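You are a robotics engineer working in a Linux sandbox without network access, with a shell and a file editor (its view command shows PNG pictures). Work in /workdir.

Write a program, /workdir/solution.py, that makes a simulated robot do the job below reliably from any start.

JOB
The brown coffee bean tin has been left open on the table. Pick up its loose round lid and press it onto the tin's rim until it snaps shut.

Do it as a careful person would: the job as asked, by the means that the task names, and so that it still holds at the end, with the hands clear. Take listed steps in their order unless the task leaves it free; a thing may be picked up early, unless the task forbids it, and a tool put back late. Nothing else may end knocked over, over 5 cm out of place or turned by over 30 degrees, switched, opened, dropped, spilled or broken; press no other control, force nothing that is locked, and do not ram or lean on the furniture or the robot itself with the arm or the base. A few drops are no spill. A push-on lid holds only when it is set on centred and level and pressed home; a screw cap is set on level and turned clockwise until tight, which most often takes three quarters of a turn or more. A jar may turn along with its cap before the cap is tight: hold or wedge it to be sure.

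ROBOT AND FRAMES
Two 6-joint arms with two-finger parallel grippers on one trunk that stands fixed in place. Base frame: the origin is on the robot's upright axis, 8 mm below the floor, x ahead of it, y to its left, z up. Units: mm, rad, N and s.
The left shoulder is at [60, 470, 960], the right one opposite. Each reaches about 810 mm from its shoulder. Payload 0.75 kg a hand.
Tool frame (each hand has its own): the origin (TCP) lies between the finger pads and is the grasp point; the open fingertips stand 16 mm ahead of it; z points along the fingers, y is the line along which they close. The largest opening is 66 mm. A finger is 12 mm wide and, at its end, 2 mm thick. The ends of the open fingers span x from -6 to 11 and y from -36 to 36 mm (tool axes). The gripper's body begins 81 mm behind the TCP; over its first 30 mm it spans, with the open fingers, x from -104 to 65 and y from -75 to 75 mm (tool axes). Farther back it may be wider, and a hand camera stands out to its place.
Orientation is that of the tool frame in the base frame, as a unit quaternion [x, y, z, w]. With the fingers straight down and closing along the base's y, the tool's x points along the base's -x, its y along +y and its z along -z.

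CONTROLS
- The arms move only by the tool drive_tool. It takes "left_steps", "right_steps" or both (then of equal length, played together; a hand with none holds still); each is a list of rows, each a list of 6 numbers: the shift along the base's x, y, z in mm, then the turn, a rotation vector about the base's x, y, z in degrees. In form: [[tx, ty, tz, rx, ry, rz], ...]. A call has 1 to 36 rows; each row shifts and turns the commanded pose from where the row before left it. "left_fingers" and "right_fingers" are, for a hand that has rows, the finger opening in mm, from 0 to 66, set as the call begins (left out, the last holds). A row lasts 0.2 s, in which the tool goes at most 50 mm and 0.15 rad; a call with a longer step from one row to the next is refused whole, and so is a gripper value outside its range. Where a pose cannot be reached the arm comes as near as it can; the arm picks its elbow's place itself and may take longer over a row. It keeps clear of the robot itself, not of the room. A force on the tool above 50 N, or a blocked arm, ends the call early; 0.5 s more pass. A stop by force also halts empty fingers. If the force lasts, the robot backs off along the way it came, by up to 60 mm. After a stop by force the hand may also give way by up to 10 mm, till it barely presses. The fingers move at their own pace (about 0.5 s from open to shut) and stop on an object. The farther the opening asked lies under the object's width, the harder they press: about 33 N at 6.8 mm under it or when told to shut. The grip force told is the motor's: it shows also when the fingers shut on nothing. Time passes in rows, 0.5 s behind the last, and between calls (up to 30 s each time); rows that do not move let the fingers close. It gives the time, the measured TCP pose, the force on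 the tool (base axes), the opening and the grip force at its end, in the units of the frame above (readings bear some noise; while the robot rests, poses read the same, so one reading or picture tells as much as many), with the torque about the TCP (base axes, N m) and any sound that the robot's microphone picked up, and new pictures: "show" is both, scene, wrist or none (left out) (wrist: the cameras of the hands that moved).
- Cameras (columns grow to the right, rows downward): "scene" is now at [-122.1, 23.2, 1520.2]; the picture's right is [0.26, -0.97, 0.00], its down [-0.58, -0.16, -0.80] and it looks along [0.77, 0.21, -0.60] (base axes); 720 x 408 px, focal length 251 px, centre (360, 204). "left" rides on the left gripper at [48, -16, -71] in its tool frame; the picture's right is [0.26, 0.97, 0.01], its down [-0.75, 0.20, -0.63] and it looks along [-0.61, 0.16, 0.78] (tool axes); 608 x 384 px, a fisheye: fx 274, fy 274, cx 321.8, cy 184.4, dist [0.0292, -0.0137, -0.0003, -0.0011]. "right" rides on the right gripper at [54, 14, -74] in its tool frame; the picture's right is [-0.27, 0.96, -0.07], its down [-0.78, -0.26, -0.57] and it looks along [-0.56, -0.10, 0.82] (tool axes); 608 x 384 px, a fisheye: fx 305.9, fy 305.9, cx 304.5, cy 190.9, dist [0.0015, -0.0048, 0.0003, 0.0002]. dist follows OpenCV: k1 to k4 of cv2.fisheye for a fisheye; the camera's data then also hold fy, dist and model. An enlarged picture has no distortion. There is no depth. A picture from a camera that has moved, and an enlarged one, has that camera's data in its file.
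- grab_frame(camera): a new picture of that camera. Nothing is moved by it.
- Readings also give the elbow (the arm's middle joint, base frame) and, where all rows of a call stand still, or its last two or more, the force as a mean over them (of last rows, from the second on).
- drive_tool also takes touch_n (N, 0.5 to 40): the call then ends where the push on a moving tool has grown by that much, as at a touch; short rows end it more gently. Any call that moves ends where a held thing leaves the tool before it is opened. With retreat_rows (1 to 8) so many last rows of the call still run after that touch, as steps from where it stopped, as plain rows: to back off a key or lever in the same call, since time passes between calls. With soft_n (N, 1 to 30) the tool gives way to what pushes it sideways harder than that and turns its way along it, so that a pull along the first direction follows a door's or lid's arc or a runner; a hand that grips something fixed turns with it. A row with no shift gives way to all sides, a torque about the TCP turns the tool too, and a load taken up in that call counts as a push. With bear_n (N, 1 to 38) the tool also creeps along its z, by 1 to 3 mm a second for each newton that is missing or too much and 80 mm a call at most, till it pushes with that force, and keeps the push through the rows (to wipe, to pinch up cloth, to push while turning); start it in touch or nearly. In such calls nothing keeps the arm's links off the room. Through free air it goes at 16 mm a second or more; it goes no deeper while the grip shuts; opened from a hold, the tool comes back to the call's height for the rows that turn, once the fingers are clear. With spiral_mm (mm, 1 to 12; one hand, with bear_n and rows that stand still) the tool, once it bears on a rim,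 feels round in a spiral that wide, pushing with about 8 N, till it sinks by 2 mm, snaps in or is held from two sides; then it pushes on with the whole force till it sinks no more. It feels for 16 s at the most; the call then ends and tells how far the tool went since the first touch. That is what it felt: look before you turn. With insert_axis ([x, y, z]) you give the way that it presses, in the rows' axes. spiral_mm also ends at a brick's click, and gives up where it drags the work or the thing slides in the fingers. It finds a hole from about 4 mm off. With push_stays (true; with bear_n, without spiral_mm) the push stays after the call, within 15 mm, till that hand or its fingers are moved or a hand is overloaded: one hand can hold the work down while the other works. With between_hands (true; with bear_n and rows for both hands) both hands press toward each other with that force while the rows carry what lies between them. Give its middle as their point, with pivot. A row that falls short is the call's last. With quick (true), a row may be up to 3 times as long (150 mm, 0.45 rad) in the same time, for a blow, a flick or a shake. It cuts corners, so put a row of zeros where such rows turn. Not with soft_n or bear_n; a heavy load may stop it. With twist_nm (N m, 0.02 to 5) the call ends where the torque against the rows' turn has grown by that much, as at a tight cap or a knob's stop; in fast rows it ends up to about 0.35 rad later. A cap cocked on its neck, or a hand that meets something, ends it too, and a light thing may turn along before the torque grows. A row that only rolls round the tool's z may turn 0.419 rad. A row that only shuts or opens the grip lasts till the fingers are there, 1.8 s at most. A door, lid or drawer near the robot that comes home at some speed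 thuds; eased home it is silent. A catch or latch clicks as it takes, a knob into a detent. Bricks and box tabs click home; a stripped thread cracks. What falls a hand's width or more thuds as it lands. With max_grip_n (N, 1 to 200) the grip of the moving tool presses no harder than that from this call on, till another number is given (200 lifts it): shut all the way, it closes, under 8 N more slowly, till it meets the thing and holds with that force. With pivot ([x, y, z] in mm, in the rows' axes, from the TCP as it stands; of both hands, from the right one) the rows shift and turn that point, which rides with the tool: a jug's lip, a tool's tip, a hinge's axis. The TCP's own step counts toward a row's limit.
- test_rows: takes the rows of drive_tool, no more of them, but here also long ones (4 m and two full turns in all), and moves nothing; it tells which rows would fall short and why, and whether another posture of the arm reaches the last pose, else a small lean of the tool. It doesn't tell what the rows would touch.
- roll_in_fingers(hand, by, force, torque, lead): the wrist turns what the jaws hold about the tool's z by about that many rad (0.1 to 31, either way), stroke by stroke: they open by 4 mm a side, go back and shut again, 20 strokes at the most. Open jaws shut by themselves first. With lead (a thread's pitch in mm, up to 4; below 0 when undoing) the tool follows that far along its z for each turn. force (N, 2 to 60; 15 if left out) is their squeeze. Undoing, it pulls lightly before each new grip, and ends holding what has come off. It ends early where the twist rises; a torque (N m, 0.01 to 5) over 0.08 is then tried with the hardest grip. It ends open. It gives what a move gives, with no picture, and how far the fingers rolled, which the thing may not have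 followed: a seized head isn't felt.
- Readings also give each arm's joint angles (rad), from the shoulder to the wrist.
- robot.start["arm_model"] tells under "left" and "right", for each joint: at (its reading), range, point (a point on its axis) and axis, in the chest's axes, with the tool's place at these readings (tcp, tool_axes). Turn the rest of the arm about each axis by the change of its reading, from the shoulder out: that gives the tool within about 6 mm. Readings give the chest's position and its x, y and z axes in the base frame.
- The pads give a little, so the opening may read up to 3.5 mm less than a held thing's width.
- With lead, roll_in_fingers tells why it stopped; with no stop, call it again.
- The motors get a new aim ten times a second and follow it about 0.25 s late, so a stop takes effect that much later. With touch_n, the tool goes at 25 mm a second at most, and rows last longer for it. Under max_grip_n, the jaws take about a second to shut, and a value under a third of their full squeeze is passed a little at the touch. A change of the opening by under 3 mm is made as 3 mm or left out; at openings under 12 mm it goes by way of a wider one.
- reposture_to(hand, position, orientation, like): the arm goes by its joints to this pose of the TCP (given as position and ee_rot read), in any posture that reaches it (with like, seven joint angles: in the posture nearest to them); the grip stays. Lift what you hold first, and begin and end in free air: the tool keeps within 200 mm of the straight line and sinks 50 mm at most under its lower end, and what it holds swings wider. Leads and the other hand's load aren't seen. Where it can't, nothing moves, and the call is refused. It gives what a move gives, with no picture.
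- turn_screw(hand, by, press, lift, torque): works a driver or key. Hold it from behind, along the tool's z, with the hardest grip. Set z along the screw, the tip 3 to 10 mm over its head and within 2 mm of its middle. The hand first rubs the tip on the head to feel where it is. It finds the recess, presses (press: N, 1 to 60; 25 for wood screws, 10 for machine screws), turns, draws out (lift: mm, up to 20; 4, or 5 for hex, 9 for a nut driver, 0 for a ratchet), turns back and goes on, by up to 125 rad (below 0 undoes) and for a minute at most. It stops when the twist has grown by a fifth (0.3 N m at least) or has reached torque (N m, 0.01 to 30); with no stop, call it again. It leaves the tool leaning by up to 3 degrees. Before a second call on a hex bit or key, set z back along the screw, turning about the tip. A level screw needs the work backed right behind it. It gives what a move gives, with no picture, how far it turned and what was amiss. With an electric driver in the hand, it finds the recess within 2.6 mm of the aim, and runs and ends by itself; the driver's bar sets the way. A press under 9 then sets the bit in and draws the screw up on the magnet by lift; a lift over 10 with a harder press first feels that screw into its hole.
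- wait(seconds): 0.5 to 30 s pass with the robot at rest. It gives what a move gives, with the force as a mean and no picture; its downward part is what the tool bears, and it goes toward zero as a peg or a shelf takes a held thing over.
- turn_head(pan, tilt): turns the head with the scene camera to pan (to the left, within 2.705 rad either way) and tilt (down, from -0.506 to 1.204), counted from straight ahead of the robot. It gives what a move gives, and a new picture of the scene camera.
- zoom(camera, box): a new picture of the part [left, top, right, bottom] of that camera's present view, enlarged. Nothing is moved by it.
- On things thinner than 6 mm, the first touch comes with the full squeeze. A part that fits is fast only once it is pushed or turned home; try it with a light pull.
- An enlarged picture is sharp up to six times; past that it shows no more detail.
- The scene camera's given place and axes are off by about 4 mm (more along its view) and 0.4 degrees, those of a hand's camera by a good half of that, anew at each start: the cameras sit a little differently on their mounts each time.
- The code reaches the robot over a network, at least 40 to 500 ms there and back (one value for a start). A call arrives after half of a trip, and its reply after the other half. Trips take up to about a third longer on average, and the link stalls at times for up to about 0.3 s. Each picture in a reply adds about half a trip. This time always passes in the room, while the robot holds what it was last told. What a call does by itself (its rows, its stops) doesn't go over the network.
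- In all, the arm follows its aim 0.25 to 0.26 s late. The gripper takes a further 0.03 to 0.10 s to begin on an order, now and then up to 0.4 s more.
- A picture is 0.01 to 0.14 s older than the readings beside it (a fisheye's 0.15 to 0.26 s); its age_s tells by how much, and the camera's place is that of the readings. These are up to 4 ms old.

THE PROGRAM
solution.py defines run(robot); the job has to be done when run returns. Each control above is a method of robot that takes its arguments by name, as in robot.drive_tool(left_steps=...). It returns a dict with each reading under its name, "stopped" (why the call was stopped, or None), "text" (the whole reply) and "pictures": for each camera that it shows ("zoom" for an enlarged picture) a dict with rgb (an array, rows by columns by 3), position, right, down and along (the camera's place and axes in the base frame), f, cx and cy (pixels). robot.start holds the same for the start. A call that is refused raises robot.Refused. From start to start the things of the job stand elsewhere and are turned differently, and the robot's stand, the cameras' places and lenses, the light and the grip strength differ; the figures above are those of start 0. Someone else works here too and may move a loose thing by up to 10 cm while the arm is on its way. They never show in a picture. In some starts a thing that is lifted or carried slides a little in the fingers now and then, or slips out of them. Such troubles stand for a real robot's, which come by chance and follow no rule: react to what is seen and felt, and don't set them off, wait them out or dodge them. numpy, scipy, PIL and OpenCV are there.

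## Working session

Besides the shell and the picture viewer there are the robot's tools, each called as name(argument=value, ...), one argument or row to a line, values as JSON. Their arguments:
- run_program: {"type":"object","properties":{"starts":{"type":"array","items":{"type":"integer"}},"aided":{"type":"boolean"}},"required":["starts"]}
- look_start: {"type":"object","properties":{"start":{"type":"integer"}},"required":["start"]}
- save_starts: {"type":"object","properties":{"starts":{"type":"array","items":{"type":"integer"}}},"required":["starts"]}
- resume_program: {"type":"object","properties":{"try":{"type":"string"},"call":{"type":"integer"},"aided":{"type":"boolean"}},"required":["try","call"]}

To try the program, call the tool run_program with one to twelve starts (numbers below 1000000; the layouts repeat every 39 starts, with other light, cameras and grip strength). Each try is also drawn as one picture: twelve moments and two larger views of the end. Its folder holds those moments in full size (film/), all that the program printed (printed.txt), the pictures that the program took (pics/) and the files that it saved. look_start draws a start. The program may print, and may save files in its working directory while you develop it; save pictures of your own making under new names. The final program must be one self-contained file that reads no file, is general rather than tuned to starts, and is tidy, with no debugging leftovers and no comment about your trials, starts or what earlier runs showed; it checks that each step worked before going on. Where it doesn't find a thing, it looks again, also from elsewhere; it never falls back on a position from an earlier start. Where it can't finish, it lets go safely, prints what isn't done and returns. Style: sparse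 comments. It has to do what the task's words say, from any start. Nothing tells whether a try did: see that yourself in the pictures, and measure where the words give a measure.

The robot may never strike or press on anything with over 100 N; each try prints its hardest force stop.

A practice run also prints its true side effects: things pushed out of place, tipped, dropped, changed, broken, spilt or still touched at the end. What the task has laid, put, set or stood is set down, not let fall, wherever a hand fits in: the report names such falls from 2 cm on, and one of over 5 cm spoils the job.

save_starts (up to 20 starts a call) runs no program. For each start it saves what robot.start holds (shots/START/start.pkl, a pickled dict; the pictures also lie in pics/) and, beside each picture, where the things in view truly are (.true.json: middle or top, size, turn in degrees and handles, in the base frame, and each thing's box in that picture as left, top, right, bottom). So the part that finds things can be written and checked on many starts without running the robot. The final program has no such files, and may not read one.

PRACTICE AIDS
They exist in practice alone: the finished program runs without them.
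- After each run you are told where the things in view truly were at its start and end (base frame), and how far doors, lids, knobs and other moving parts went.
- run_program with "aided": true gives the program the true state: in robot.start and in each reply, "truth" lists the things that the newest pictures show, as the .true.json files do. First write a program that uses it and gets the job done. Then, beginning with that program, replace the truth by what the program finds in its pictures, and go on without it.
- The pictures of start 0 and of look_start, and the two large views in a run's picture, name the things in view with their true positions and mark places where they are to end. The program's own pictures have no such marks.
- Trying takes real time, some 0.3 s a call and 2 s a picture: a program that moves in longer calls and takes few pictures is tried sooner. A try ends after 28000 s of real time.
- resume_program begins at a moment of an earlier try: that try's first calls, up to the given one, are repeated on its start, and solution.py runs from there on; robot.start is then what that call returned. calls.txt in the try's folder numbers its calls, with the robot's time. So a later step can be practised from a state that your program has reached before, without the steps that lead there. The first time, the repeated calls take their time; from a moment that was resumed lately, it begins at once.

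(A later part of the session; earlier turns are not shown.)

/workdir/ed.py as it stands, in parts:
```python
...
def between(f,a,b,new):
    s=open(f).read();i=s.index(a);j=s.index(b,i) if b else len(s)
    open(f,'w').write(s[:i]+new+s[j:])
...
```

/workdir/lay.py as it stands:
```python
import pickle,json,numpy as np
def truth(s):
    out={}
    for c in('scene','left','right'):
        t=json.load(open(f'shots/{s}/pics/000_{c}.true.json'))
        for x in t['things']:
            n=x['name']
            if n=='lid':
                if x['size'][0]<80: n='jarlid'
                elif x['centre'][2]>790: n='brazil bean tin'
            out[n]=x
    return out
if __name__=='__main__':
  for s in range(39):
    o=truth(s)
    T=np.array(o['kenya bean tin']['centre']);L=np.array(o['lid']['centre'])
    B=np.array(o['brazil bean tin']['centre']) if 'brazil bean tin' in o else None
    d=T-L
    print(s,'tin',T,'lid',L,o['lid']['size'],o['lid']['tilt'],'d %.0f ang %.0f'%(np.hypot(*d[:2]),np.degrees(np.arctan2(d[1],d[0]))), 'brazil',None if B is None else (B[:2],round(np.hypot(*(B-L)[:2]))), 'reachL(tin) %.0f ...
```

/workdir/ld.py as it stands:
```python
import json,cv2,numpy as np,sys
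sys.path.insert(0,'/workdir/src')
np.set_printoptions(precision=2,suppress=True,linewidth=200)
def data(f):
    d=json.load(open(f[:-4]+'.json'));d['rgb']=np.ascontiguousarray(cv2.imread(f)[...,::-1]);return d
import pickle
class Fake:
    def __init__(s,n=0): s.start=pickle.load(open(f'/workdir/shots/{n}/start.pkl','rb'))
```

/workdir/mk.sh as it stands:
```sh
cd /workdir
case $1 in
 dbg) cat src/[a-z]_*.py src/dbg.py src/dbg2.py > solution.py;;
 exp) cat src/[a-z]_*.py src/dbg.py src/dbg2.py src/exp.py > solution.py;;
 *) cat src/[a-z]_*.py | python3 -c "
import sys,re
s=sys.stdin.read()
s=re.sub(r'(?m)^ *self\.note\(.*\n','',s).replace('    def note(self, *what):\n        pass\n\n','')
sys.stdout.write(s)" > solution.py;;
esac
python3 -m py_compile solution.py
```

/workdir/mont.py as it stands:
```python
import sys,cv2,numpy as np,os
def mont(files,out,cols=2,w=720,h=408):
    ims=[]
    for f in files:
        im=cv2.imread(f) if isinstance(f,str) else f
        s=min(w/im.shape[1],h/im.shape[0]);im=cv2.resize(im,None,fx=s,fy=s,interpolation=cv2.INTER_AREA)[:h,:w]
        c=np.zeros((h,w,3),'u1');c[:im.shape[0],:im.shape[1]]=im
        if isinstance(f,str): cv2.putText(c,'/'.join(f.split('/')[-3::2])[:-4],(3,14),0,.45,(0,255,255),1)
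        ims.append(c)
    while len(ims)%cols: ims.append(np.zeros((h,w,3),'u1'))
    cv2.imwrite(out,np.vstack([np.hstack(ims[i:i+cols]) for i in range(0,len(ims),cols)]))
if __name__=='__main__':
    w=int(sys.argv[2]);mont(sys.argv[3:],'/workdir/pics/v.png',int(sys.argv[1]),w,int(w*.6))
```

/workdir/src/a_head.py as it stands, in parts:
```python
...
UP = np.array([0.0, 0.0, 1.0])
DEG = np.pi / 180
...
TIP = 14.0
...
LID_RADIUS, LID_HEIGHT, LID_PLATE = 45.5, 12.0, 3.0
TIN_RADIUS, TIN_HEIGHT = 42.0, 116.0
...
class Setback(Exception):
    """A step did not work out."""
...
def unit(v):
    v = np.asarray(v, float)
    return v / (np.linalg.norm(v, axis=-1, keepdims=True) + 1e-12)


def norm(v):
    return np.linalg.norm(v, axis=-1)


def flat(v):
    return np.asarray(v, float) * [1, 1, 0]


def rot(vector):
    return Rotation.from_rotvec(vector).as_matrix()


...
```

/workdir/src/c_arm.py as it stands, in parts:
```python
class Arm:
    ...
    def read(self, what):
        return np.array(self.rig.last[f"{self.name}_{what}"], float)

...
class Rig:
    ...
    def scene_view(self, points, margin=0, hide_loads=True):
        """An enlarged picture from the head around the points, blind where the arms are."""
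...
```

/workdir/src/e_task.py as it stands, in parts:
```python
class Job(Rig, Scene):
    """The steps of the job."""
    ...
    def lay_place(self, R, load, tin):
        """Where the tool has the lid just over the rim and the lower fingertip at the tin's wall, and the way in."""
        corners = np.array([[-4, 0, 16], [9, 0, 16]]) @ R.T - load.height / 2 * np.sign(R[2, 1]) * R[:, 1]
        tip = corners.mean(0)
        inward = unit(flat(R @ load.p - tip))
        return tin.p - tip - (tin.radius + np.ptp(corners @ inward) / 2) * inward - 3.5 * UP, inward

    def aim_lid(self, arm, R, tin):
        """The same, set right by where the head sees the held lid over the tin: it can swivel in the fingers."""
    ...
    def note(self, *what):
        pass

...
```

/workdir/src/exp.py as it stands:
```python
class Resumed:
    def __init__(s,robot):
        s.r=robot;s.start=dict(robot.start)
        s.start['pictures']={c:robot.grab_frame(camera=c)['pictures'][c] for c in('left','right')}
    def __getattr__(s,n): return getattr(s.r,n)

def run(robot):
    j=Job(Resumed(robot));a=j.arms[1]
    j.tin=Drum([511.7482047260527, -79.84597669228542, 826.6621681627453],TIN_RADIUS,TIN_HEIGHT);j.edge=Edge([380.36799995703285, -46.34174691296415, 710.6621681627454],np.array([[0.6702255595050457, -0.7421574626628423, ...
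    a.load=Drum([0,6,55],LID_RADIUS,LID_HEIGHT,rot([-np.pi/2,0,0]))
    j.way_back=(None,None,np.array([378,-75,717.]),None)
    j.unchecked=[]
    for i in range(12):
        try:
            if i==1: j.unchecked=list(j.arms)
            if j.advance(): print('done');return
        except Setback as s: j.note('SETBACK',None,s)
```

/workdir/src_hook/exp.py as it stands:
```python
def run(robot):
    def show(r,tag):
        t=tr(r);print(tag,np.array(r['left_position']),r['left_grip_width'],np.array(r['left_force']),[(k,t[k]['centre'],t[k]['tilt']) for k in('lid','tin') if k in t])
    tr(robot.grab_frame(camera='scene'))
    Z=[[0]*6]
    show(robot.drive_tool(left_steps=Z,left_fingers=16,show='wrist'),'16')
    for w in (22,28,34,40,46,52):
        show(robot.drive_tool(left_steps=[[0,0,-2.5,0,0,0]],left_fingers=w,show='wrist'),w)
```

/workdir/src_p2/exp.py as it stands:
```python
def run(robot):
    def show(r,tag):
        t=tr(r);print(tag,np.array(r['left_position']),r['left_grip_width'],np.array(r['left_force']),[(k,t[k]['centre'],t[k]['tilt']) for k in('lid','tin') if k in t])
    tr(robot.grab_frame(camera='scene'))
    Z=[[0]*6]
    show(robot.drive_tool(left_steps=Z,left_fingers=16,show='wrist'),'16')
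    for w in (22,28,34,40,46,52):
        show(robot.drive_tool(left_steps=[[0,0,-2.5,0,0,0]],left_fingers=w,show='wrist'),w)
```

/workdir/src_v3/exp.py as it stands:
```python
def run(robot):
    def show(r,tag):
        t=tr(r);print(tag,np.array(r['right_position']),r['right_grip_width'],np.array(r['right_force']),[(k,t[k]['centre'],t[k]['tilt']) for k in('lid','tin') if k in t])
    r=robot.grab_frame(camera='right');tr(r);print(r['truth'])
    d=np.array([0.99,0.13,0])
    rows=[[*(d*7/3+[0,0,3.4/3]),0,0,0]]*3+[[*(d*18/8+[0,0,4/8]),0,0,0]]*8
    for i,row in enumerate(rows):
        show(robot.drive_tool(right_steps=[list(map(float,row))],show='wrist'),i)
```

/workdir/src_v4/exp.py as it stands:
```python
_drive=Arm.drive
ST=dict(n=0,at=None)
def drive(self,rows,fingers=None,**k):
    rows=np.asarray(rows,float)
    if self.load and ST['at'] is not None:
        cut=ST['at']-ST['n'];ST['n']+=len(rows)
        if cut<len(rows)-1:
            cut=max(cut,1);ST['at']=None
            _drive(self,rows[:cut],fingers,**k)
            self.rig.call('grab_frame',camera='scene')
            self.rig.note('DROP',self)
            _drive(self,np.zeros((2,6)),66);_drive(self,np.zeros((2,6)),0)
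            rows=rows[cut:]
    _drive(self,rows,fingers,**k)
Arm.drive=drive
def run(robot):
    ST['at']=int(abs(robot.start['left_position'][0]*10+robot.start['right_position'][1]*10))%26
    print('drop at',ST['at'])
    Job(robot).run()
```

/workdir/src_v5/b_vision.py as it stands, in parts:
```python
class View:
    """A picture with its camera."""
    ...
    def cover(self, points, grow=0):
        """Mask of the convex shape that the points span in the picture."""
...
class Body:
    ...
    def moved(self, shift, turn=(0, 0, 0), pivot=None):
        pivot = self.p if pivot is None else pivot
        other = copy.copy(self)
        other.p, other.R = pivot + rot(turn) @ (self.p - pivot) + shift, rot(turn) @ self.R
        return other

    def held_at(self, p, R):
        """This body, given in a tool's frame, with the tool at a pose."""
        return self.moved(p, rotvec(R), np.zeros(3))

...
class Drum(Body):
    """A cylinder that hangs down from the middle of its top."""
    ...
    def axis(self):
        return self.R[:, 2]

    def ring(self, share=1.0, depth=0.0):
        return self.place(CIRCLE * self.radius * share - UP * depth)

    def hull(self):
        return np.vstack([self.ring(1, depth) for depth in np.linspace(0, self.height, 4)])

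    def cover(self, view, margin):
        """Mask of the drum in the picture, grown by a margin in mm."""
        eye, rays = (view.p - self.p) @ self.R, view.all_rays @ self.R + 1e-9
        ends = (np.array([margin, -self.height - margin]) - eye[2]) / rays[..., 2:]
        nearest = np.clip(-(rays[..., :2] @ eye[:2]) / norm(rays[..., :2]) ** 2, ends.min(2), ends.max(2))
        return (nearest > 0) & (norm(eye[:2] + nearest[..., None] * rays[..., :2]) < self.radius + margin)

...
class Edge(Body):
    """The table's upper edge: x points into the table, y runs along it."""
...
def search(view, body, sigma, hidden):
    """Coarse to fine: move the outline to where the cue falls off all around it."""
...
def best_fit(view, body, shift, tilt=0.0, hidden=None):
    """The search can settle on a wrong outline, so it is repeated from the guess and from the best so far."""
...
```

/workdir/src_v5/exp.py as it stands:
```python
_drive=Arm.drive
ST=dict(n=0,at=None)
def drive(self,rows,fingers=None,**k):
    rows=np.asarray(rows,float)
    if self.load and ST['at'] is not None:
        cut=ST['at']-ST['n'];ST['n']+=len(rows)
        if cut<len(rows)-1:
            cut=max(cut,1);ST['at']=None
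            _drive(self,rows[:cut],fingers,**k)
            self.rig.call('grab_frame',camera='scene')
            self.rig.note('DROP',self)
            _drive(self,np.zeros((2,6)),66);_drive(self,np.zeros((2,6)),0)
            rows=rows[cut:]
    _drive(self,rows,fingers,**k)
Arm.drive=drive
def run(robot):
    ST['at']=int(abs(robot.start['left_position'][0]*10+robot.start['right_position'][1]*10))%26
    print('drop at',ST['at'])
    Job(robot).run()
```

```bash
cd /workdir && cat lib.py | head -30; cat > t14.py <<'E'
from lib import *
import glob,re
from multiprocessing import Pool
def load(f):
    d,t,m=pickle.load(open(f,'rb'))
    v=View.__new__(View);v.__dict__.update(d);v.rgb=cv2.imdecode(d['rgb'],1).astype('f4');v.blind=np.unpackbits(d['blind'])[:v.rgb[...,0].size].reshape(v.rgb.shape[:2])>0
    return v,t,m
def one(f):
    v,t,m=load(f);n=int(f[-7:-4])
    tin=load(f.replace('held','head'))[2][0];tin=Drum(tin[0],TIN_RADIUS,TIN_HEIGHT,tin[1])
    l=[l for l in open(f[:-11]+'log.txt') if l.startswith('#%d head'%n)]
    if not l: return ''
    p=np.array(re.search(r' p\[(.*?)\]',l[0])[1].split(),float)
    g=Drum(m[0][0],LID_RADIUS,LID_HEIGHT,m[0][1])
    d=unit(flat(g.p-p));d=unit(d-g.axis@d*g.axis);pad=g.p-41*d
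    true=np.subtract(t['lid']['centre'],t['tin']['centre'])-58*UP
    s='%s %s/%d'%(f[5:-4],true,t['lid']['tilt'])
    for droop in(0,.35):
        lid=best_fit(v,g.moved(0,droop*unit(np.cross(UP,d)),pad),[7,7,1],3*DEG,tin.cover(v,2))
        ray=unit(lid.p-v.p);lid=lid.moved((pad-lid.p)@lid.axis/(ray@lid.axis)*ray)
        s+=' | %.2f %.2f e%s r%.0f'%(lid.support,lid.seen,(lid.p-6*lid.axis-tin.p-true).round(),norm(lid.p-pad))
    return s
with Pool(4) as P:
    for s in P.imap(one,sorted(glob.glob('runs/*/held*.pkl'))):
        if s: print(s)
E
python3 t14.py
```

```text
from ld import *
from lay import truth
from mont import mont
import glob,time
for f in sorted(glob.glob('/workdir/src/[a-z]_*.py')): exec(compile(open(f).read(),f,'exec'))
def draw(v,bodies,im=None):
    im=np.ascontiguousarray(v.rgb[...,::-1].astype('u1')) if im is None else im
    im[cv2.morphologyEx(v.blind.astype('u1'),cv2.MORPH_GRADIENT,np.ones((2,2)))>0]=(255,0,255)
    for b,c in zip(bodies,[(0,255,0),(255,255,0),(0,0,255),(255,0,0)]*3):
        if b is not None:
            for u in b.trace(v)[1]: cv2.circle(im,tuple(int(x) for x in np.clip(u*16,-1e5,1e5)),14,c,-1,cv2.LINE_AA,4)
    return im
def undump(f):
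    d,tr,more=pickle.load(open(f,'rb'))
    v=View.__new__(View);v.__dict__.update(d);v.rgb=cv2.imdecode(d['rgb'],1).astype('f4')
    v.blind=np.unpackbits(d['blind'])[:v.size.prod()].reshape(v.size[::-1])>0
    return v,tr,more
029_start10/held042 [-13.   1.  25.]/10 | 0.98 0.62 e[-0.  1.  0.] r42 | 0.82 0.62 e[11. -2. -6.] r54
029_start11/held041 [-11.   7.  26.]/11 | 0.98 0.60 e[ 0.  1. -0.] r44 | 0.83 0.60 e[ 9. -2. -4.] r53
029_start2/held042 [-15.   1.  21.]/7 | 0.97 0.49 e[-3.  0.  2.] r46 | 0.95 0.50 e[ 2. -1. -0.] r48
029_start3/held073 [-10.   2.  25.]/12 | 0.98 0.56 e[-0. -0.  1.] r51 | 0.85 0.57 e[ 4. -1. -1.] r53
029_start4/held048 [-14.  -6.  23.]/7 | 1.00 0.44 e[ 2. -2. -2.] r44 | 0.97 0.44 e[ 5. -4. -3.] r45
029_start5/held042 [-18.  11.  23.]/10 | 0.95 0.54 e[-0. -1.  0.] r41 | 0.93 0.54 e[ 1.  0. -0.] r42
031_start13/held042 [-11. -10.  23.]/7 | 1.00 0.46 e[-0.  1. -1.] r40 | 0.92 0.49 e[ 4.  0. -2.] r43
031_start14/held042 [-13.   0.  26.]/11 | 0.98 0.64 e[ 0. -1. -1.] r44 | 0.76 0.62 e[13. -3. -7.] r56
031_start16/held048 [-14.  -6.  22.]/8 | 0.97 0.50 e[-1.  1.  1.] r38 | 0.90 0.51 e[ 1. -1.  0.] r39
031_start17/held074 [-17.   4.  21.]/7 | 0.96 0.66 e[ 1.  1. -0.] r42 | 0.88 0.65 e[ 3. -0. -0.] r44
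031_start18/held042 [-16.   0.  26.]/9 | 0.98 0.62 e[-0.  1. -1.] r43 | 0.74 0.62 e[ 5. -0. -3.] r47
031_start19/held042 [-16.   4.  25.]/10 | 0.98 0.61 e[-1. -0. -1.] r42 | 0.78 0.61 e[ 6. -2. -3.] r48
031_start20/held053 [-14.  -7.  24.]/10 | 1.00 0.51 e[-1.  1.  0.] r38 | 0.86 0.55 e[ 4. -1. -1.] r43
031_start22/held042 [-11.  -8.  25.]/7 | 1.00 0.51 e[ 0.  0. -1.] r42 | 0.84 0.55 e[ 6. -1. -3.] r46
031_start23/held053 [-20.   3.  20.]/6 | 1.00 0.57 e[-2.  1.  0.] r36 | 0.93 0.53 e[ 2. -1. -1.] r40
031_start24/held052 [-16.  -6.  22.]/8 | 1.00 0.49 e[-3.  0.  2.] r36 | 0.93 0.53 e[ 1. -1.  1.] r39
031_start25/held059 [-12. -10.  23.]/9 | 1.00 0.46 e[-1.  1.  0.] r39 | 0.95 0.47 e[ 3. -0. -1.] r42
031_start26/held042 [-13.  -1.  28.]/13 | 0.98 0.62 e[ 1. -1. -1.] r43 | 0.78 0.62 e[ 9. -2. -4.] r50
035_start19/held042 [-15.   5.  23.]/10 | 0.96 0.64 e[-1.  0. -0.] r42 | 0.88 0.60 e[ 6. -2. -3.] r49
035_start24/held041 [-14.   2.  22.]/9 | 0.96 0.66 e[-1.  0.  1.] r40 | 0.82 0.62 e[ 9. -1. -3.] r50
035_start27/held048 [-11.   8.  21.]/6 | 0.98 0.59 e[ 0. -0. -1.] r45 | 0.96 0.57 e[ 3.  0. -2.] r48
035_start28/held073 [-16.  -2.  24.]/9 | 1.00 0.55 e[ 0. -1. -0.] r41 | 0.87 0.56 e[ 4. -3. -2.] r44
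035_start29/held042 [-13.  13.  23.]/9 | 1.00 0.42 e[ 0.  0. -0.] r36 | 0.97 0.45 e[ 5.  0. -2.] r39
035_start30/held042 [-11.   7.  22.]/6 | 0.96 0.59 e[-0.  1. -0.] r44 | 0.91 0.59 e[10. -1. -5.] r54
035_start31/held042 [-16.  -3.  26.]/12 | 1.00 0.55 e[ 0.  0. -0.] r39 | 0.83 0.60 e[10. -2. -4.] r48
035_start32/held050 [-14.   0.  23.]/10 | 0.98 0.59 e[-1. -0.  0.] r41 | 0.83 0.60 e[10. -3. -4.] r52
035_start33/held042 [-17.   0.  23.]/9 | 0.98 0.61 e[-0.  0.  0.] r41 | 0.83 0.60 e[ 3. -1. -1.] r44
035_start34/held042 [-13.  -5.  26.]/9 | 0.95 0.54 e[ 0.  1. -1.] r43 | 0.87 0.57 e[ 9. -0. -4.] r49
035_start35/held042 [-10.  -9.  22.]/6 | 1.00 0.49 e[-1.  1.  0.] r42 | 0.95 0.50 e[ 2. -1. -0.] r43
035_start37/held042 [ -7. -10.  26.]/11 | 1.00 0.55 e[-1.  2. -0.] r44 | 0.82 0.56 e[ 4.  2. -3.] r47
037_start4/held046 [-19. -96. -70.]/165 | 1.00 0.47 e[35. 87. 88.] r45 | 1.00 0.47 e[38. 87. 87.] r46
038_start15/held046 [-19.  21.  11.]/14 | 0.71 0.42 e[-10. -28.  18.] r47 | 0.67 0.49 e[  2. -28.  12.] r50
038_start15/held063 [-11.  14.  20.]/4 | 0.94 0.42 e[-0.  0.  0.] r37 | 0.92 0.47 e[ 6.  1. -2.] r42
038_start36/held084 [-5. 11. 22.]/7 | 1.00 0.44 e[1. 1. 0.] r41 | 0.95 0.46 e[ 8.  1. -4.] r46
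038_start6/held080 [-10.   9.  25.]/9 | 0.96 0.59 e[ 0.  0. -1.] r46 | 0.83 0.59 e[ 9. -3. -5.] r54
038_start7/held080 [-14.  -9.  20.]/6 | 0.94 0.42 e[-0.  1. -0.] r44 | 1.00 0.40 e[ 3. -1. -1.] r45
038_start8/held102 [-4. -5. 21.]/6 | 1.00 0.57 e[-3.  1.  2.] r47 | 0.85 0.59 e[ 1. -1.  1.] r50
039_start2001/held042 [-15.  13.  23.]/9 | 1.00 0.42 e[ 0. -1.  0.] r37 | 0.92 0.45 e[ 5. -0. -1.] r40
039_start2002/held043 [-9. -9. 24.]/7 | 1.00 0.49 e[-2.  1. -0.] r40 | 0.90 0.51 e[ 3.  0. -2.] r43
039_start2003/held041 [-13.  -1.  23.]/5 | 0.94 0.60 e[-2.  0. -1.] r41 | 0.96 0.60 e[ 2. -1. -2.] r44
039_start2004/held042 [-9. 10. 25.]/10 | 0.97 0.47 e[ 0.  0. -1.] r41 | 0.93 0.50 e[ 5.  1. -3.] r45
039_start2005/held044 [-11.  -6.  24.]/8 | 1.00 0.54 e[-0.  2.  0.] r42 | 0.84 0.56 e[ 7.  1. -3.] r48
039_start2006/held042 [-15.   2.  25.]/12 | 0.98 0.64 e[ 1. -0. -0.] r43 | 0.73 0.64 e[ 9. -2. -3.] r52
039_start2007/held041 [-17.   1.  21.]/7 | 0.96 0.60 e[-3.  1.  1.] r38 | 0.88 0.61 e[1. 1. 0.] r42
039_start2008/held048 [-17.   2.  25.]/10 | 0.96 0.59 e[-1.  0. -1.] r40 | 0.83 0.60 e[ 8. -2. -4.] r49
039_start2009/held041 [-14.  -6.  25.]/10 | 0.97 0.50 e[-1. -0.  0.] r37 | 0.84 0.55 e[ 8. -2. -3.] r45
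039_start2010/held042 [-17.  -2.  25.]/11 | 0.98 0.55 e[ 1. -0. -1.] r39 | 0.87 0.56 e[ 6. -2. -2.] r44
039_start2011/held042 [-11.  -6.  28.]/9 | 1.00 0.55 e[ 1.  1. -2.] r43 | 0.83 0.59 e[ 9.  0. -5.] r50
039_start2012/held059 [-15.   5.  23.]/7 | 0.98 0.61 e[ 0. -0. -0.] r45 | 0.89 0.59 e[ 9. -2. -4.] r52
049_start3009/held073 [-19.  10.  22.]/8 | 1.00 0.55 e[-1. -0.  1.] r39 | 1.00 0.55 e[ 2. -0. -0.] r42
049_start3015/held088 [-5.  9. 27.]/8 | 0.98 0.56 e[ 2.  1. -2.] r44 | 0.87 0.57 e[ 7.  2. -3.] r48
049_start3018/held059 [-11.   8.  22.]/8 | 1.00 0.47 e[ 0. -1.  1.] r41 | 0.97 0.49 e[ 4.  1. -0.] r43
049_start3026/held042 [-14.   8.  30.]/14 | 0.98 0.60 e[ 2.  0. -1.] r46 | 0.86 0.61 e[12. -2. -6.] r56
049_start3029/held041 [-15.  -4.  25.]/8 | 0.95 0.55 e[ 0.  1. -1.] r40 | 0.87 0.56 e[ 6. -1. -3.] r45
049_start3030/held042 [-12.   6.  20.]/5 | 0.94 0.60 e[-2.  0.  0.] r43 | 0.98 0.57 e[ 1.  0. -0.] r46
064_start3040/held057 [ -4. -12.  23.]/6 | 1.00 0.54 e[-1.  1. -0.] r42 | 0.93 0.54 e[ 2. -0. -1.] r45
065_start12/held054 [-11.  11.  24.]/8 | 1.00 0.46 e[0. 0. 0.] r39 | 1.00 0.50 e[ 5.  1. -2.] r42
065_start3009/held046 [-13.  10.  18.]/6 | 0.98 0.53 e[-1.  0.  1.] r45 | 0.98 0.53 e[ 2.  0. -1.] r48
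065_start3015/held081 [-10.  12.  24.]/9 | 1.00 0.46 e[ 1.  0. -1.] r39 | 0.95 0.47 e[ 4.  2. -1.] r40
065_start3018/held059 [-11.   7.  23.]/8 | 1.00 0.47 e[ 1. -0. -0.] r42 | 0.95 0.50 e[ 5.  1. -1.] r44
065_start3025/held042 [-12.  -4.  26.]/10 | 1.00 0.55 e[ 1. -0. -1.] r45 | 0.85 0.57 e[ 9. -1. -5.] r50
065_start3026/held099 [  5. -15.  22.]/8 | 0.97 0.50 e[-1.  1.  0.] r49 | 0.90 0.51 e[ 4.  0. -2.] r52
065_start3027/held085 [-17.  -8.  23.]/9 | 1.00 0.50 e[-1.  0.  1.] r36 | 0.95 0.51 e[ 3. -1. -0.] r39
065_start3029/held050 [-13.  -3.  12.]/13 | 0.20 0.50 e[-13.   4.  15.] r31 | 1.00 0.25 e[-2.  0.  0.] r43
065_start3029/held061 [-13.  -4.  12.]/13 | 0.21 0.49 e[-13.   4.  14.] r31 | 1.00 0.28 e[-0.  1. -1.] r44
065_start3029/held072 [-14.  -6.  12.]/12 | 0.15 0.49 e[-10.   5.  15.] r32 | 1.00 0.29 e[0. 2. 1.] r43
065_start3029/held083 [ -7. -12.  12.]/12 | 0.67 0.30 e[-21.  -9.  12.] r25 | 1.00 0.29 e[-3. -0.  1.] r41
065_start3030/held042 [-16.   3.  25.]/9 | 0.98 0.66 e[ 1. -0. -1.] r44 | 0.84 0.62 e[ 5. -2. -2.] r48
065_start3040/held045 [-9. -6. 25.]/9 | 0.98 0.54 e[-1.  0.  0.] r44 | 0.87 0.56 e[ 7. -0. -4.] r49
065_start6001/held046 [-14.  -6.  25.]/10 | 0.98 0.53 e[-0.  1.  1.] r42 | 0.86 0.55 e[ 8. -1. -3.] r48
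065_start6002/held051 [-7. -7. 25.]/11 | 1.00 0.54 e[-1. -1.  0.] r44 | 0.82 0.56 e[ 7. -1. -4.] r50
```

```bash
cd /workdir && python3 - <<'E'
from ed import *
between(T,'    def aim_lid','        load = lid.moved(-p','''    def aim_lid(self, arm, R, tin):
        """The same, set right by where the head sees the held lid: it can swivel and droop in the fingers."""
        p, held = arm.p + self.tin.p - tin.p, arm.R
        guess = arm.load.held_at(p, held)
        pad = p + TIP * held[:, 2] + guess.height / 2 * guess.axis
        view = self.scene_view(np.vstack([self.tin.hull(), guess.ring(1.5)]), 10, hide_loads=False)
        for droop in np.outer([0, 20 * DEG], np.cross(UP, held[:, 2])):
            lid = best_fit(view, guess.moved(0, droop, pad), [7, 7, 1], 3 * DEG, self.tin.cover(view, 2))
            self.note("head", arm, lid.p - guess.p, (lid.axis - guess.axis) / DEG, lid.support, lid.seen)
            if lid.seen < 0.2:
                return self.lay_place(R, arm.load, tin)
            if lid.support > 0.8:
                break
        else:
            raise Setback("the lid has shifted in the fingers")
        ray = unit(lid.p - view.p)
        lid = lid.moved((pad - lid.p) @ lid.axis / (ray @ lid.axis) * ray)
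''')
E
sed -n 45,58p runs/065_start3029/calls.txt; python3 - <<'E'
import pickle
d,t,m=pickle.load(open('/workdir/runs/065_start3029/head045.pkl','rb'))
print(m[0][0].tolist(),m[2][0].tolist(),m[2][1].tolist())
s=open('/workdir/src/exp.py').read()
i=s.index('def run')
s=s[:i]+f'''def run(robot):
    j=Job(Resumed(robot));a=j.arms[1]
    j.tin=Drum({m[0][0].tolist()},TIN_RADIUS,TIN_HEIGHT);j.edge=Edge({m[2][0].tolist()},np.array({m[2][1].tolist()}))
    a.load=Drum([-1.9,6,52.6],LID_RADIUS,LID_HEIGHT,rot([-np.pi/2,0,0]))
    a.lens.p=np.array([45.8,13.6,-71.4]);a.level_zero=np.array([-1.1,0,-.4,4.5,2.1,2.6])*DEG
    j.unchecked=[]
    j.run()
'''
open('/workdir/src/exp.py','w').write(s)
E
sh mk.sh exp
```

```text
45 86.9 s zoom
46 87.2 s grab_frame
47 90.1 s drive_tool
48 90.2 s grab_frame
49 92.9 s drive_tool
50 93.0 s zoom
51 94.7 s drive_tool
52 99.1 s drive_tool
53 99.2 s zoom
54 99.5 s zoom
55 102.5 s drive_tool
56 102.6 s zoom
57 103.0 s grab_frame
58 105.8 s drive_tool
[603.814524344241, -141.62300628104572, 837.3262673174639] [463.5021299552611, 22.42744121206645, 721.3262673174646] [[0.9934514563531764, -0.11425499494443409, -1.595080875671781e-11], [0.11425499494443409, 0.9934514563531764, 1.3597144055563314e-10], [3.1093793610101944e-13, -1.3690348521629158e-10, 0.9999999999999999]]
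```

resume_program(
  try="065_start3029",
  call=44,
  aided=true,
)

```text
start 3029: the program ran to its end; ended at 167 s after 48 calls; force stops 0; side effects: none; picture: runs/066_start3029/film.png
truly, at the start (base frame, mm): kenya bean tin middle [606.0, -142.0, 777.0], turned -158.0 degrees; lid middle [545.0, 31.0, 725.0], turned -121.0 degrees; lid middle [665.0, 149.0, 832.0], turned -40.0 degrees; brazil bean tin middle [665.0, 149.0, 777.0], turned -40.0 degrees
truly, at the end (base frame, mm): kenya bean tin middle [615.0, -140.0, 777.0], turned -150.0 degrees
The lid has snapped shut on the tin.
```

```bash
cd /workdir && cut -c1-230 runs/066*/log.txt | grep -v 'force r' | head -40
```

```text
#7 survey 0.00 [603.8 -141.6 837.3] 0.91 None None [663.5 148.1 840.3] || lid[585, -148, 972]/31 tin[606, -142, 777]/0
#9 confirm [-0.0 -0.2 0.0] 0.84 0.58 || lid[588, -148, 892]/30 tin[606, -142, 777]/0
#10 sight r p[539.2 -166.5 917.1] err[-1.1 -0.4 -0.2] F[3 2 6] w10.5 | tin 14 [-1.4 -2.5 -0.4] [-0.0 0.2 57.3] 0.77 0.75 || lid[588, -148, 892]/30 tin[606, -142, 777]/0
#12 sight r p[540.1 -171.5 877.8] err[-1.1 -0.2 -1.8] F[-9 -5 10] w10.5 | tin 4 [-0.3 -1.9 0.3] [-0.3 -0.1 57.3] 0.68 0.66 || lid[592, -152, 866]/15 tin[606, -142, 777]/0
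#14 head r p[540.7 -163.9 856.9] err[0.9 -1.6 3.5] F[-5 -7 11] w10.9 | [-12.0 3.6 -0.3] [0.2 -1.7 -0.1] 0.15 0.50 || lid[593, -147, 847]/12 tin[606, -141, 777]/0
#14 head r p[540.7 -163.9 856.9] err[0.9 -1.6 3.5] F[-5 -7 11] w10.9 | [-1.5 1.7 -13.3] [20.2 6.6 -0.5] 1.00 0.28 || lid[593, -147, 847]/12 tin[606, -141, 777]/0
#14 aim r p[540.7 -163.9 856.9] err[0.9 -1.6 3.5] F[-5 -7 11] w10.9 | [-13.0 -5.3 28.1] [-15.3 -4.6 13.6] [-1.9 6.0 52.6] [-0.4 -8.3 50.6] 7.92 || lid[593, -147, 847]/12 tin[606, -141, 777]/0
#15 over r p[540.3 -163.9 837.3] err[-0.8 0.3 -0.0] F[-6 -6 12] w10.9 | -9.00 [9.6 2.8 0.0] || lid[595, -146, 840]/4 tin[608, -143, 777]/0
#16 in r p[547.4 -162.3 835.5] err[-0.5 0.0 -1.9] F[-9 -7 10] w10.9 |  || lid[602, -144, 840]/5 tin[611, -141, 777]/0
#18 open r p[545.6 -163.6 836.3] err[0.6 -0.3 -1.0] F[ 10   6 -14] w40.1 |  || lid[602, -145, 838]/11 tin[611, -141, 777]/0
#22 on tin [-9.7 -3.6 8.1] [-9.9 -3.2 56.3] 0.98 1.00 0.06 || lid[602, -145, 838]/11 tin[611, -141, 777]/0
#24 pushed r p[553.5 -162.6 831.5] err[-0.3 0.3 -1.9] F[-10  -7  10] w0.0 | 3 [-11.2 -3.8 0.0] || lid[614, -140, 833]/0 tin[613, -140, 777]/0
#26 on tin [1.6 -0.1 2.8] [-0.1 0.0 57.3] 0.94 1.00 0.06 || lid[614, -140, 833]/0 tin[613, -140, 777]/0
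#29 on tin [1.7 -0.2 2.8] [-0.0 -0.0 57.3] 0.94 1.00 0.06 || lid[614, -140, 833]/0 tin[613, -140, 777]/0
#29 survey 0.00 [611.7 -139.9 837.3] 0.85 [613.4 -140.1 840.1] 130.35 [663.5 148.1 840.3] || lid[614, -140, 833]/0 tin[613, -140, 777]/0
#31 sight r p[608.5 -143.2 936.5] err[1.0 -0.2 -1.3] F[-22 -13  -2] w0.0 | lid 14 [6.3 3.9 0.5] [-4.7 1.3 57.1] 0.98 0.60 || lid[614, -140, 833]/0 tin[613, -140, 777]/0
#33 sight r p[605.6 -141.1 888.7] err[1.3 -0.0 1.8] F[3 2 6] w0.0 | lid 4 [-1.9 3.0 4.4] [3.2 4.6 57.0] 1.00 0.44 || lid[614, -140, 833]/0 tin[613, -140, 777]/0
#39 ['heard: snap']
#40 pressed r p[610.6 -137.7 852.3] err[-0.2 -0.2 0.3] F[21 12 11] w0.0 | 15 [-0.2 -0.2 -2.3] || lid[615, -139, 832]/0 tin[615, -139, 777]/0
#46 on tin [0.5 -0.1 2.3] [-0.1 0.0 57.3] 0.94 1.00 0.06 || lid[615, -140, 832]/0 tin[615, -140, 777]/0
#46 survey 0.00 [613.7 -139.2 837.3] 0.87 [614.2 -139.3 839.6] 131.21 [663.5 148.1 840.3] || lid[615, -140, 832]/0 tin[615, -140, 777]/0
```

```bash
cd /workdir && sh mk.sh && rm -rf src_v6 && cp -r src src_v6 && wc -l solution.py && awk 'length>120' solution.py; grep -n 'note\|open(\|truth\|pickle' solution.py; python3 -m pyflakes solution.py 2>&1 | head; python3 - <<'E'
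import ast,re
s=open('/workdir/solution.py').read();t=ast.parse(s)
names=set()
for n in ast.walk(t):
    if isinstance(n,(ast.FunctionDef,ast.ClassDef)): names.add(n.name)
    if isinstance(n,ast.Name) and isinstance(n.ctx,ast.Store): names.add(n.id)
    if isinstance(n,ast.Attribute) and isinstance(n.ctx,ast.Store): names.add(n.attr)
print([n for n in names if len(re.findall(r'\b%s\b'%n,s))<2])
for f in ast.walk(t):
    if isinstance(f,ast.FunctionDef):
        st={n.id for n in ast.walk(f) if isinstance(n,ast.Name) and isinstance(n.ctx,ast.Store)}|{a.arg for a in f.args.args}
        ld={n.id for n in ast.walk(f) if isinstance(n,ast.Name) and isinstance(n.ctx,ast.Load)}
        if st-ld-{'_','self'}: print(f.name,st-ld)
E
grep -n '#' solution.py; sed -n '/^def find_tin/,/^class Arm/p' solution.py
```

```text
1418 solution.py
python3.13: No module named pyflakes
[]
outline {'eye', 'self'}
outline {'eye'}
27:HOVER = 85.0  # fingertips over what they are about to touch
28:LEDGE = 18.0  # the lid's middle inside the table's edge, for the grasp
29:HOLD_BACK = 12.0  # the sliding fingers behind the lid's middle
30:BITE = 4.5  # fingertips past the lid's rim; deeper, the rim sinks in behind the pads
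32:FLAT_HOLD = LID_HEIGHT - 2.2  # the least opening with the rim on the pads
33:SKIRT_HOLD = 8.0  # the most opening with the lid swung round and pinched by its skirt
34:LAY_SHORT = 7.0  # the lid's middle short of the tin's as it is let go
35:SEATED = 3.5  # the most jut of a lid that lies on its seat
36:NOSE, NOSE_RADIUS = np.array([2.5, 0.0, 10.0]), 6.0  # the shut fingertips as a ball, in the tool's frame
38:                              list(product((-10, 13), (-13, 13), [-8]))))  # the same as points on their edges
491:    # The top's side shows as a second line just beyond its upper edge.
834:        # Chance grows with the setbacks in a row, so that a plan that fails is not made over and over.
844:        # Flat fingers reach farther; the hand then rolls its camera up, to keep a knuckle off the lid.
877:        # The lower finger raises the near side till the lid lies along the fingers.
1321:            # The fingertips follow the skirt, which rises as the lid nears its seat.
def find_tin(view):
    found = []
    for place, shift in product(brown_spots(view, STAND_TOP, view.blind), (6, 20)):
        tin = Drum(place, TIN_RADIUS, TIN_HEIGHT)
        tin = fit(view, fit(view, tin, [1.5 * shift, shift, shift]), shift)
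        if tin.support > 0.45 and tin.seen > 0.5 and face_colour(view, tin, view.blind)[0] > 0.75:
            found.append(tin)
    return max(found, key=lambda tin: tin.support, default=None)


def find_lid(view, tin, slack=0.0):
    hidden = view.blind | tin.cover(view, 4)
    found = []
    for place in brown_spots(view, tin.p[2] - tin.height + LID_HEIGHT, hidden):
        lid = Drum(place, LID_RADIUS, LID_HEIGHT)
        lid = fit(view, lid, [20, 20, 2 + 200 * slack], slack, hidden=hidden)
        clear = lid.seen > 0.3 and lid.support > 0.85 - 0.2 * lid.seen
        if clear and norm(lid.p[:2]) < 850 and face_colour(view, lid, hidden)[0] > 0.85:
            found.append(lid)
    return max(found, key=lambda lid: lid.support * lid.seen, default=None)


def fit_tin_body(view, tin, shift, tilt=0.0):
    """Fit the tin by the part that no lid on it can hide."""
    return best_fit(view, tin, shift, tilt, hidden=Drum(tin.p + 16 * UP, tin.radius + 16, 24).cover(view, 0))


def lid_on(tin, offset):
    """The lid as it rests on the rim: off centre, it slopes down to the side where it juts out."""
    gaps = (0, 2, 5, 15, 30)
    R = rot(np.interp(norm(offset), gaps, (0, 7, 9.5, 12, 18)) * DEG * np.cross(UP, unit(offset))) @ tin.R
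    middle = tin.p + offset + np.interp(norm(offset), gaps, (-0.5, 3, 4, 4.5, 2.5)) * UP
    return Drum(middle + LID_HEIGHT / 2 * R[:, 2], LID_RADIUS, LID_HEIGHT, R)


def find_lid_on_tin(view, tin):
    offsets = np.vstack([0 * UP, 4 * CIRCLE[::12], 18 * CIRCLE[::9]])
    hidden = Drum(tin.p - 12 * UP, tin.radius, tin.height - 12).cover(view, 1)
    beyond = (view.brown > 0.3) & ~view.blind & ~tin.cover(view, 2) & Drum(tin.p + 20 * UP, 80, 40).cover(view, 0)

    def merit(lid):
        cover = lid.cover(view, 1)
        return lid.support - 4 * (beyond & ~cover).sum() / (cover.sum() + 1)

    return max((fit(view, lid_on(tin, offset), [4, 4, 2], 2 * DEG, hidden=hidden) for offset in offsets), key=merit)


def jut(lid, tin):
    """Which way the lid is off its seat, by its place and its slope; short where it is seated."""
    return flat(0.35 * (lid.p - tin.p) + lid.radius * (lid.axis - tin.axis))


def find_edge(view, near, table_z, hidden):
    """The table's edge that faces the robot and is nearest to a place on the table."""
    soft = cv2.GaussianBlur(view.light, (0, 0), 1.2)
    fall = -np.dstack(np.gradient(soft)[::-1]) * ~hidden[..., None]
    fall[[0, -1]] = fall[:, [0, -1]] = 0
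    near = np.array([near[0], near[1], table_z])
    gaps, run = np.arange(-10, 330, 2.0), np.linspace(-260, 260, 53)
    best = (0, None)
    for angle in np.arange(-70, 70, 0.7) * DEG:
        inward = heading(angle)
        points = near - gaps[:, None, None] * inward + run[:, None] * heading(angle + np.pi / 2)
        pixels = view.project(points)
        normals = unit(pixels[:, -1] - pixels[:, 0])[:, None, ::-1] * [1, -1]
        bright = pick(soft, pixels - 5 * normals) > 0.5
        score = (np.tanh(25 * (pick(fall, pixels) * normals).sum(2)) * (0.6 + 0.4 * bright)).mean(1)
        if score.max() > best[0]:
            best = (score.max(), angle, score)
    if best[0] < 0.25:
        return None
    top, angle, score = best
    # The top's side shows as a second line just beyond its upper edge.
    k = int(np.argmax(score))
    peaks = [i for i in range(max(1, k - 18), k) if score[i] > 0.35 * top and score[i] >= score[i - 1:i + 2].max()]
    edge = Edge(near - gaps[min(peaks + [k])] * heading(angle), rot(angle * UP))
    return fit(view, edge, [1, 1, 0], yaw=0.005, hidden=hidden)


def find_other_tins(view, tin, edge, hidden):
    """Shut tins of any colour, found by their outline."""
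    soft = cv2.GaussianBlur(np.log(view.light + 0.05), (0, 0), 0.8)
    slope = np.dstack(np.gradient(soft)[::-1]) * ~hidden[..., None]
    slope[[0, -1]] = slope[:, [0, -1]] = 0
    radius, height = tin.radius * LID_RADIUS / TIN_RADIUS, tin.height + LID_PLATE
    ring, foot = CIRCLE[::3], CIRCLE[21:52:3]
    flanks = np.array([[0, side * tin.radius, -depth] for side in (1, -1) for depth in np.linspace(20, height - 8, 8)])
    outline = np.vstack([radius * ring, tin.radius * foot - height * UP, flanks])
    tangents = np.vstack([np.cross(UP, ring), np.cross(UP, foot), 0 * flanks + UP])
    tops = edge.place(list(product(np.arange(30, 420, 3.0), np.arange(-450, 450, 3.0), [height])))
    away = unit(flat(tops - view.p))
    axes = np.stack([away, np.cross(UP, away), 0 * away + UP], axis=1)
    pixels = view.project(tops[:, None] + outline @ axes)
    normals = unit(view.project(tops[:, None] + (outline + tangents) @ axes) - pixels)[..., ::-1] * [1, -1]
    slopes = pick(slope, pixels)
    across = np.abs((slopes * normals).sum(2))
    score = (np.tanh(100 * across) * (across / (norm(slopes) + 1e-6)) ** 8).mean(1)
    found = []
    while score.max() > 0.5 and len(found) < 3:
        found.append(Drum(tops[np.argmax(score)], radius, height))
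        score[norm(tops - found[-1].p) < 2 * radius] = 0
    return found


class Arm:
```

run_program(
  starts=[7001,7002,7003,7004,7005,7006,7007,7008,7009,7010,7011,7012],
)

```text
start 7001: the program ran to its end; ended at 157 s after 82 calls; force stops 0; side effects: none; picture: runs/067_start7001/film.png
truly, at the start (base frame, mm): kenya bean tin middle [640.0, -204.0, 780.0], turned -175.0 degrees; lid middle [439.0, 152.0, 836.0], turned -71.0 degrees; brazil bean tin middle [439.0, 152.0, 780.0], turned -71.0 degrees; lid middle [533.0, -63.0, 728.0], turned 1.0 degrees
truly, at the end (base frame, mm): kenya bean tin middle [645.0, -203.0, 780.0], turned -174.0 degrees; lid middle [439.0, 152.0, 836.0], turned -71.0 degrees
The lid has snapped shut on the tin.

start 7002: the program ran to its end; ended at 141 s after 73 calls; force stops 0; side effects: none; picture: runs/067_start7002/film.png
truly, at the start (base frame, mm): kenya bean tin middle [692.0, -197.0, 781.0], turned 113.0 degrees; lid middle [544.0, 40.0, 729.0], turned -50.0 degrees; lid middle [694.0, 145.0, 837.0], turned -93.0 degrees; brazil bean tin middle [694.0, 145.0, 781.0], turned -93.0 degrees; table wiping cloth middle [662.0, -450.0, 724.0], its own corners [[533.0, -356.0, 724.0], [566.0, -572.0, 724.0], [783.0, -540.0, 724.0], [751.0, -325.0, 724.0]], 100% lying open
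truly, at the end (base frame, mm): kenya bean tin middle [698.0, -198.0, 781.0], turned 114.0 degrees
The lid has snapped shut on the tin.

start 7003: the program ran to its end; ended at 158 s after 81 calls; force stops 0; side effects: none; picture: runs/067_start7003/film.png
truly, at the start (base frame, mm): kenya bean tin middle [554.0, -95.0, 781.0], turned -11.0 degrees; lid middle [467.0, 222.0, 837.0], turned -10.0 degrees; brazil bean tin middle [467.0, 222.0, 781.0], turned -10.0 degrees; lid middle [420.0, 70.0, 729.0], turned -51.0 degrees
truly, at the end (base frame, mm): kenya bean tin middle [560.0, -88.0, 781.0], turned -16.0 degrees; lid middle [467.0, 222.0, 837.0], turned -10.0 degrees; brazil bean tin middle [467.0, 222.0, 781.0], turned -10.0 degrees
The lid has snapped shut on the tin.

start 7004: the program ran to its end; ended at 188 s after 86 calls; force stops 0; side effects: none; picture: runs/067_start7004/film.png
truly, at the start (base frame, mm): kenya bean tin middle [568.0, -130.0, 774.0], turned 9.0 degrees; lid middle [485.0, -25.0, 722.0], turned -102.0 degrees; table wiping cloth middle [579.0, -517.0, 717.0], its own corners [[453.0, -420.0, 717.0], [479.0, -636.0, 717.0], [697.0, -612.0, 717.0], [672.0, -395.0, 717.0]], 100% lying open
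truly, at the end (base frame, mm): kenya bean tin middle [570.0, -130.0, 774.0], turned 10.0 degrees
The lid has snapped shut on the tin.

start 7005: the program ran to its end; ended at 152 s after 77 calls; force stops 0; side effects: none; picture: runs/067_start7005/film.png
truly, at the start (base frame, mm): kenya bean tin middle [591.0, -144.0, 774.0], turned -89.0 degrees; lid middle [535.0, 47.0, 722.0], turned -63.0 degrees; lid middle [682.0, 172.0, 829.0], turned -79.0 degrees; brazil bean tin middle [682.0, 172.0, 774.0], turned -79.0 degrees
truly, at the end (base frame, mm): kenya bean tin middle [599.0, -144.0, 774.0], turned -89.0 degrees
The lid has snapped shut on the tin.

start 7006: the program ran to its end; ended at 178 s after 81 calls; force stops 0; side effects: none; picture: runs/067_start7006/film.png
truly, at the start (base frame, mm): kenya bean tin middle [544.0, -80.0, 777.0], turned 143.0 degrees; lid middle [619.0, 270.0, 832.0], turned -32.0 degrees; lid middle [539.0, 49.0, 725.0], turned -59.0 degrees; brazil bean tin middle [619.0, 270.0, 777.0], turned -32.0 degrees
truly, at the end (base frame, mm): kenya bean tin middle [545.0, -78.0, 777.0], turned 143.0 degrees; lid middle [619.0, 270.0, 832.0], turned -32.0 degrees
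The lid has snapped shut on the tin.

start 7007: the program ran to its end; ended at 143 s after 79 calls; force stops 0; side effects: none; picture: runs/067_start7007/film.png
truly, at the start (base frame, mm): kenya bean tin middle [606.0, -142.0, 777.0], turned -158.0 degrees; lid middle [545.0, 31.0, 725.0], turned -121.0 degrees; lid middle [665.0, 149.0, 832.0], turned -40.0 degrees; brazil bean tin middle [665.0, 149.0, 777.0], turned -40.0 degrees
truly, at the end (base frame, mm): kenya bean tin middle [613.0, -136.0, 777.0], turned -160.0 degrees
The lid has snapped shut on the tin.

start 7008: the program ran to its end; ended at 155 s after 79 calls; force stops 0; side effects: none; picture: runs/067_start7008/film.png
truly, at the start (base frame, mm): kenya bean tin middle [589.0, -182.0, 787.0], turned -79.0 degrees; lid middle [499.0, 144.0, 735.0], turned -98.0 degrees; lid middle [644.0, 254.0, 843.0], turned -55.0 degrees; brazil bean tin middle [644.0, 254.0, 787.0], turned -55.0 degrees; table wiping cloth middle [651.0, -351.0, 730.0], its own corners [[515.0, -269.0, 730.0], [566.0, -481.0, 730.0], [780.0, -431.0, 730.0], [729.0, -219.0, 730.0]], 100% lying open
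truly, at the end (base frame, mm): kenya bean tin middle [596.0, -182.0, 787.0], turned -79.0 degrees
The lid has snapped shut on the tin.

start 7009: the program ran to its end; ended at 146 s after 77 calls; force stops 0; side effects: none; picture: runs/067_start7009/film.png
truly, at the start (base frame, mm): kenya bean tin middle [556.0, -102.0, 771.0], turned -138.0 degrees; lid middle [479.0, 134.0, 719.0], turned -82.0 degrees; table wiping cloth middle [609.0, -347.0, 713.0], its own corners [[477.0, -258.0, 714.0], [517.0, -472.0, 714.0], [734.0, -433.0, 714.0], [694.0, -219.0, 714.0]], 100% lying open; lid middle [606.0, 318.0, 826.0], turned -86.0 degrees
truly, at the end (base frame, mm): kenya bean tin middle [561.0, -99.0, 771.0], turned -138.0 degrees; lid middle [606.0, 318.0, 826.0], turned -86.0 degrees
The lid has snapped shut on the tin.

start 7010: the program ran to its end; ended at 213 s after 113 calls; force stops 0; side effects: none; picture: runs/067_start7010/film.png
truly, at the start (base frame, mm): kenya bean tin middle [455.0, 7.0, 774.0], turned -166.0 degrees; lid middle [515.0, 115.0, 722.0], turned -104.0 degrees; table wiping cloth middle [198.0, -280.0, 717.0], its own corners [[192.0, -121.0, 717.0], [42.0, -279.0, 717.0], [201.0, -432.0, 717.0], [351.0, -274.0, 717.0]], 100% lying open; lid middle [495.0, -452.0, 800.0], turned -128.0 degrees; lid middle [724.0, 166.0, 830.0], turned -160.0 degrees
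truly, at the end (base frame, mm): kenya bean tin middle [465.0, 0.0, 774.0], turned -169.0 degrees; lid middle [495.0, -452.0, 800.0], turned -128.0 degrees; spray bottle trigger middle [631.0, -580.0, 942.0], turned to -0.0 degrees (shut 0.0, open 20.0); onion jar middle [495.0, -452.0, 760.0], turned -128.0 degrees; spray bottle middle [603.0, -604.0, 851.0], turned -140.0 degrees; linen napkin middle [411.0, -661.0, 717.0], its own corners [[416.0, -470.0, 717.0], [227.0, -648.0, 717.0], [404.0, -842.0, 717.0], [594.0, -664.0, 717.0]], 100% lying open; table wiping cloth middle [198.0, -280.0, 717.0], its own corners [[192.0, -121.0, 717.0], [42.0, -279.0, 717.0], [201.0, -432.0, 717.0], [351.0, -274.0, 717.0]], 100% lying open
truly, parts that move: spray bottle trigger turns from 0 (shut) to 20 (open) degrees: -0 at the start, -0 to -0 on the way, -0 at the end
The lid has snapped shut on the tin.

start 7011: the program ran to its end; ended at 143 s after 77 calls; force stops 0; side effects: none; picture: runs/067_start7011/film.png
truly, at the start (base frame, mm): kenya bean tin middle [570.0, -160.0, 783.0], turned 7.0 degrees; table wiping cloth middle [608.0, -468.0, 725.0], its own corners [[484.0, -369.0, 725.0], [506.0, -586.0, 725.0], [725.0, -564.0, 725.0], [703.0, -347.0, 725.0]], 100% lying open; lid middle [516.0, 40.0, 731.0], turned -61.0 degrees
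truly, at the end (base frame, mm): kenya bean tin middle [578.0, -163.0, 783.0], turned 8.0 degrees
The lid has snapped shut on the tin.

start 7012: the program ran to its end; ended at 171 s after 88 calls; force stops 0; side effects: none; picture: runs/067_start7012/film.png
truly, at the start (base frame, mm): kenya bean tin middle [662.0, -254.0, 771.0], turned 151.0 degrees; lid middle [526.0, -5.0, 719.0], turned -111.0 degrees
truly, at the end (base frame, mm): kenya bean tin middle [656.0, -247.0, 771.0], turned 150.0 degrees
truly, parts that move: spray bottle trigger turns from 0 (shut) to 20 (open) degrees: -0 at the start, -0 to -0 on the way, -0 at the end
The lid has snapped shut on the tin.
```

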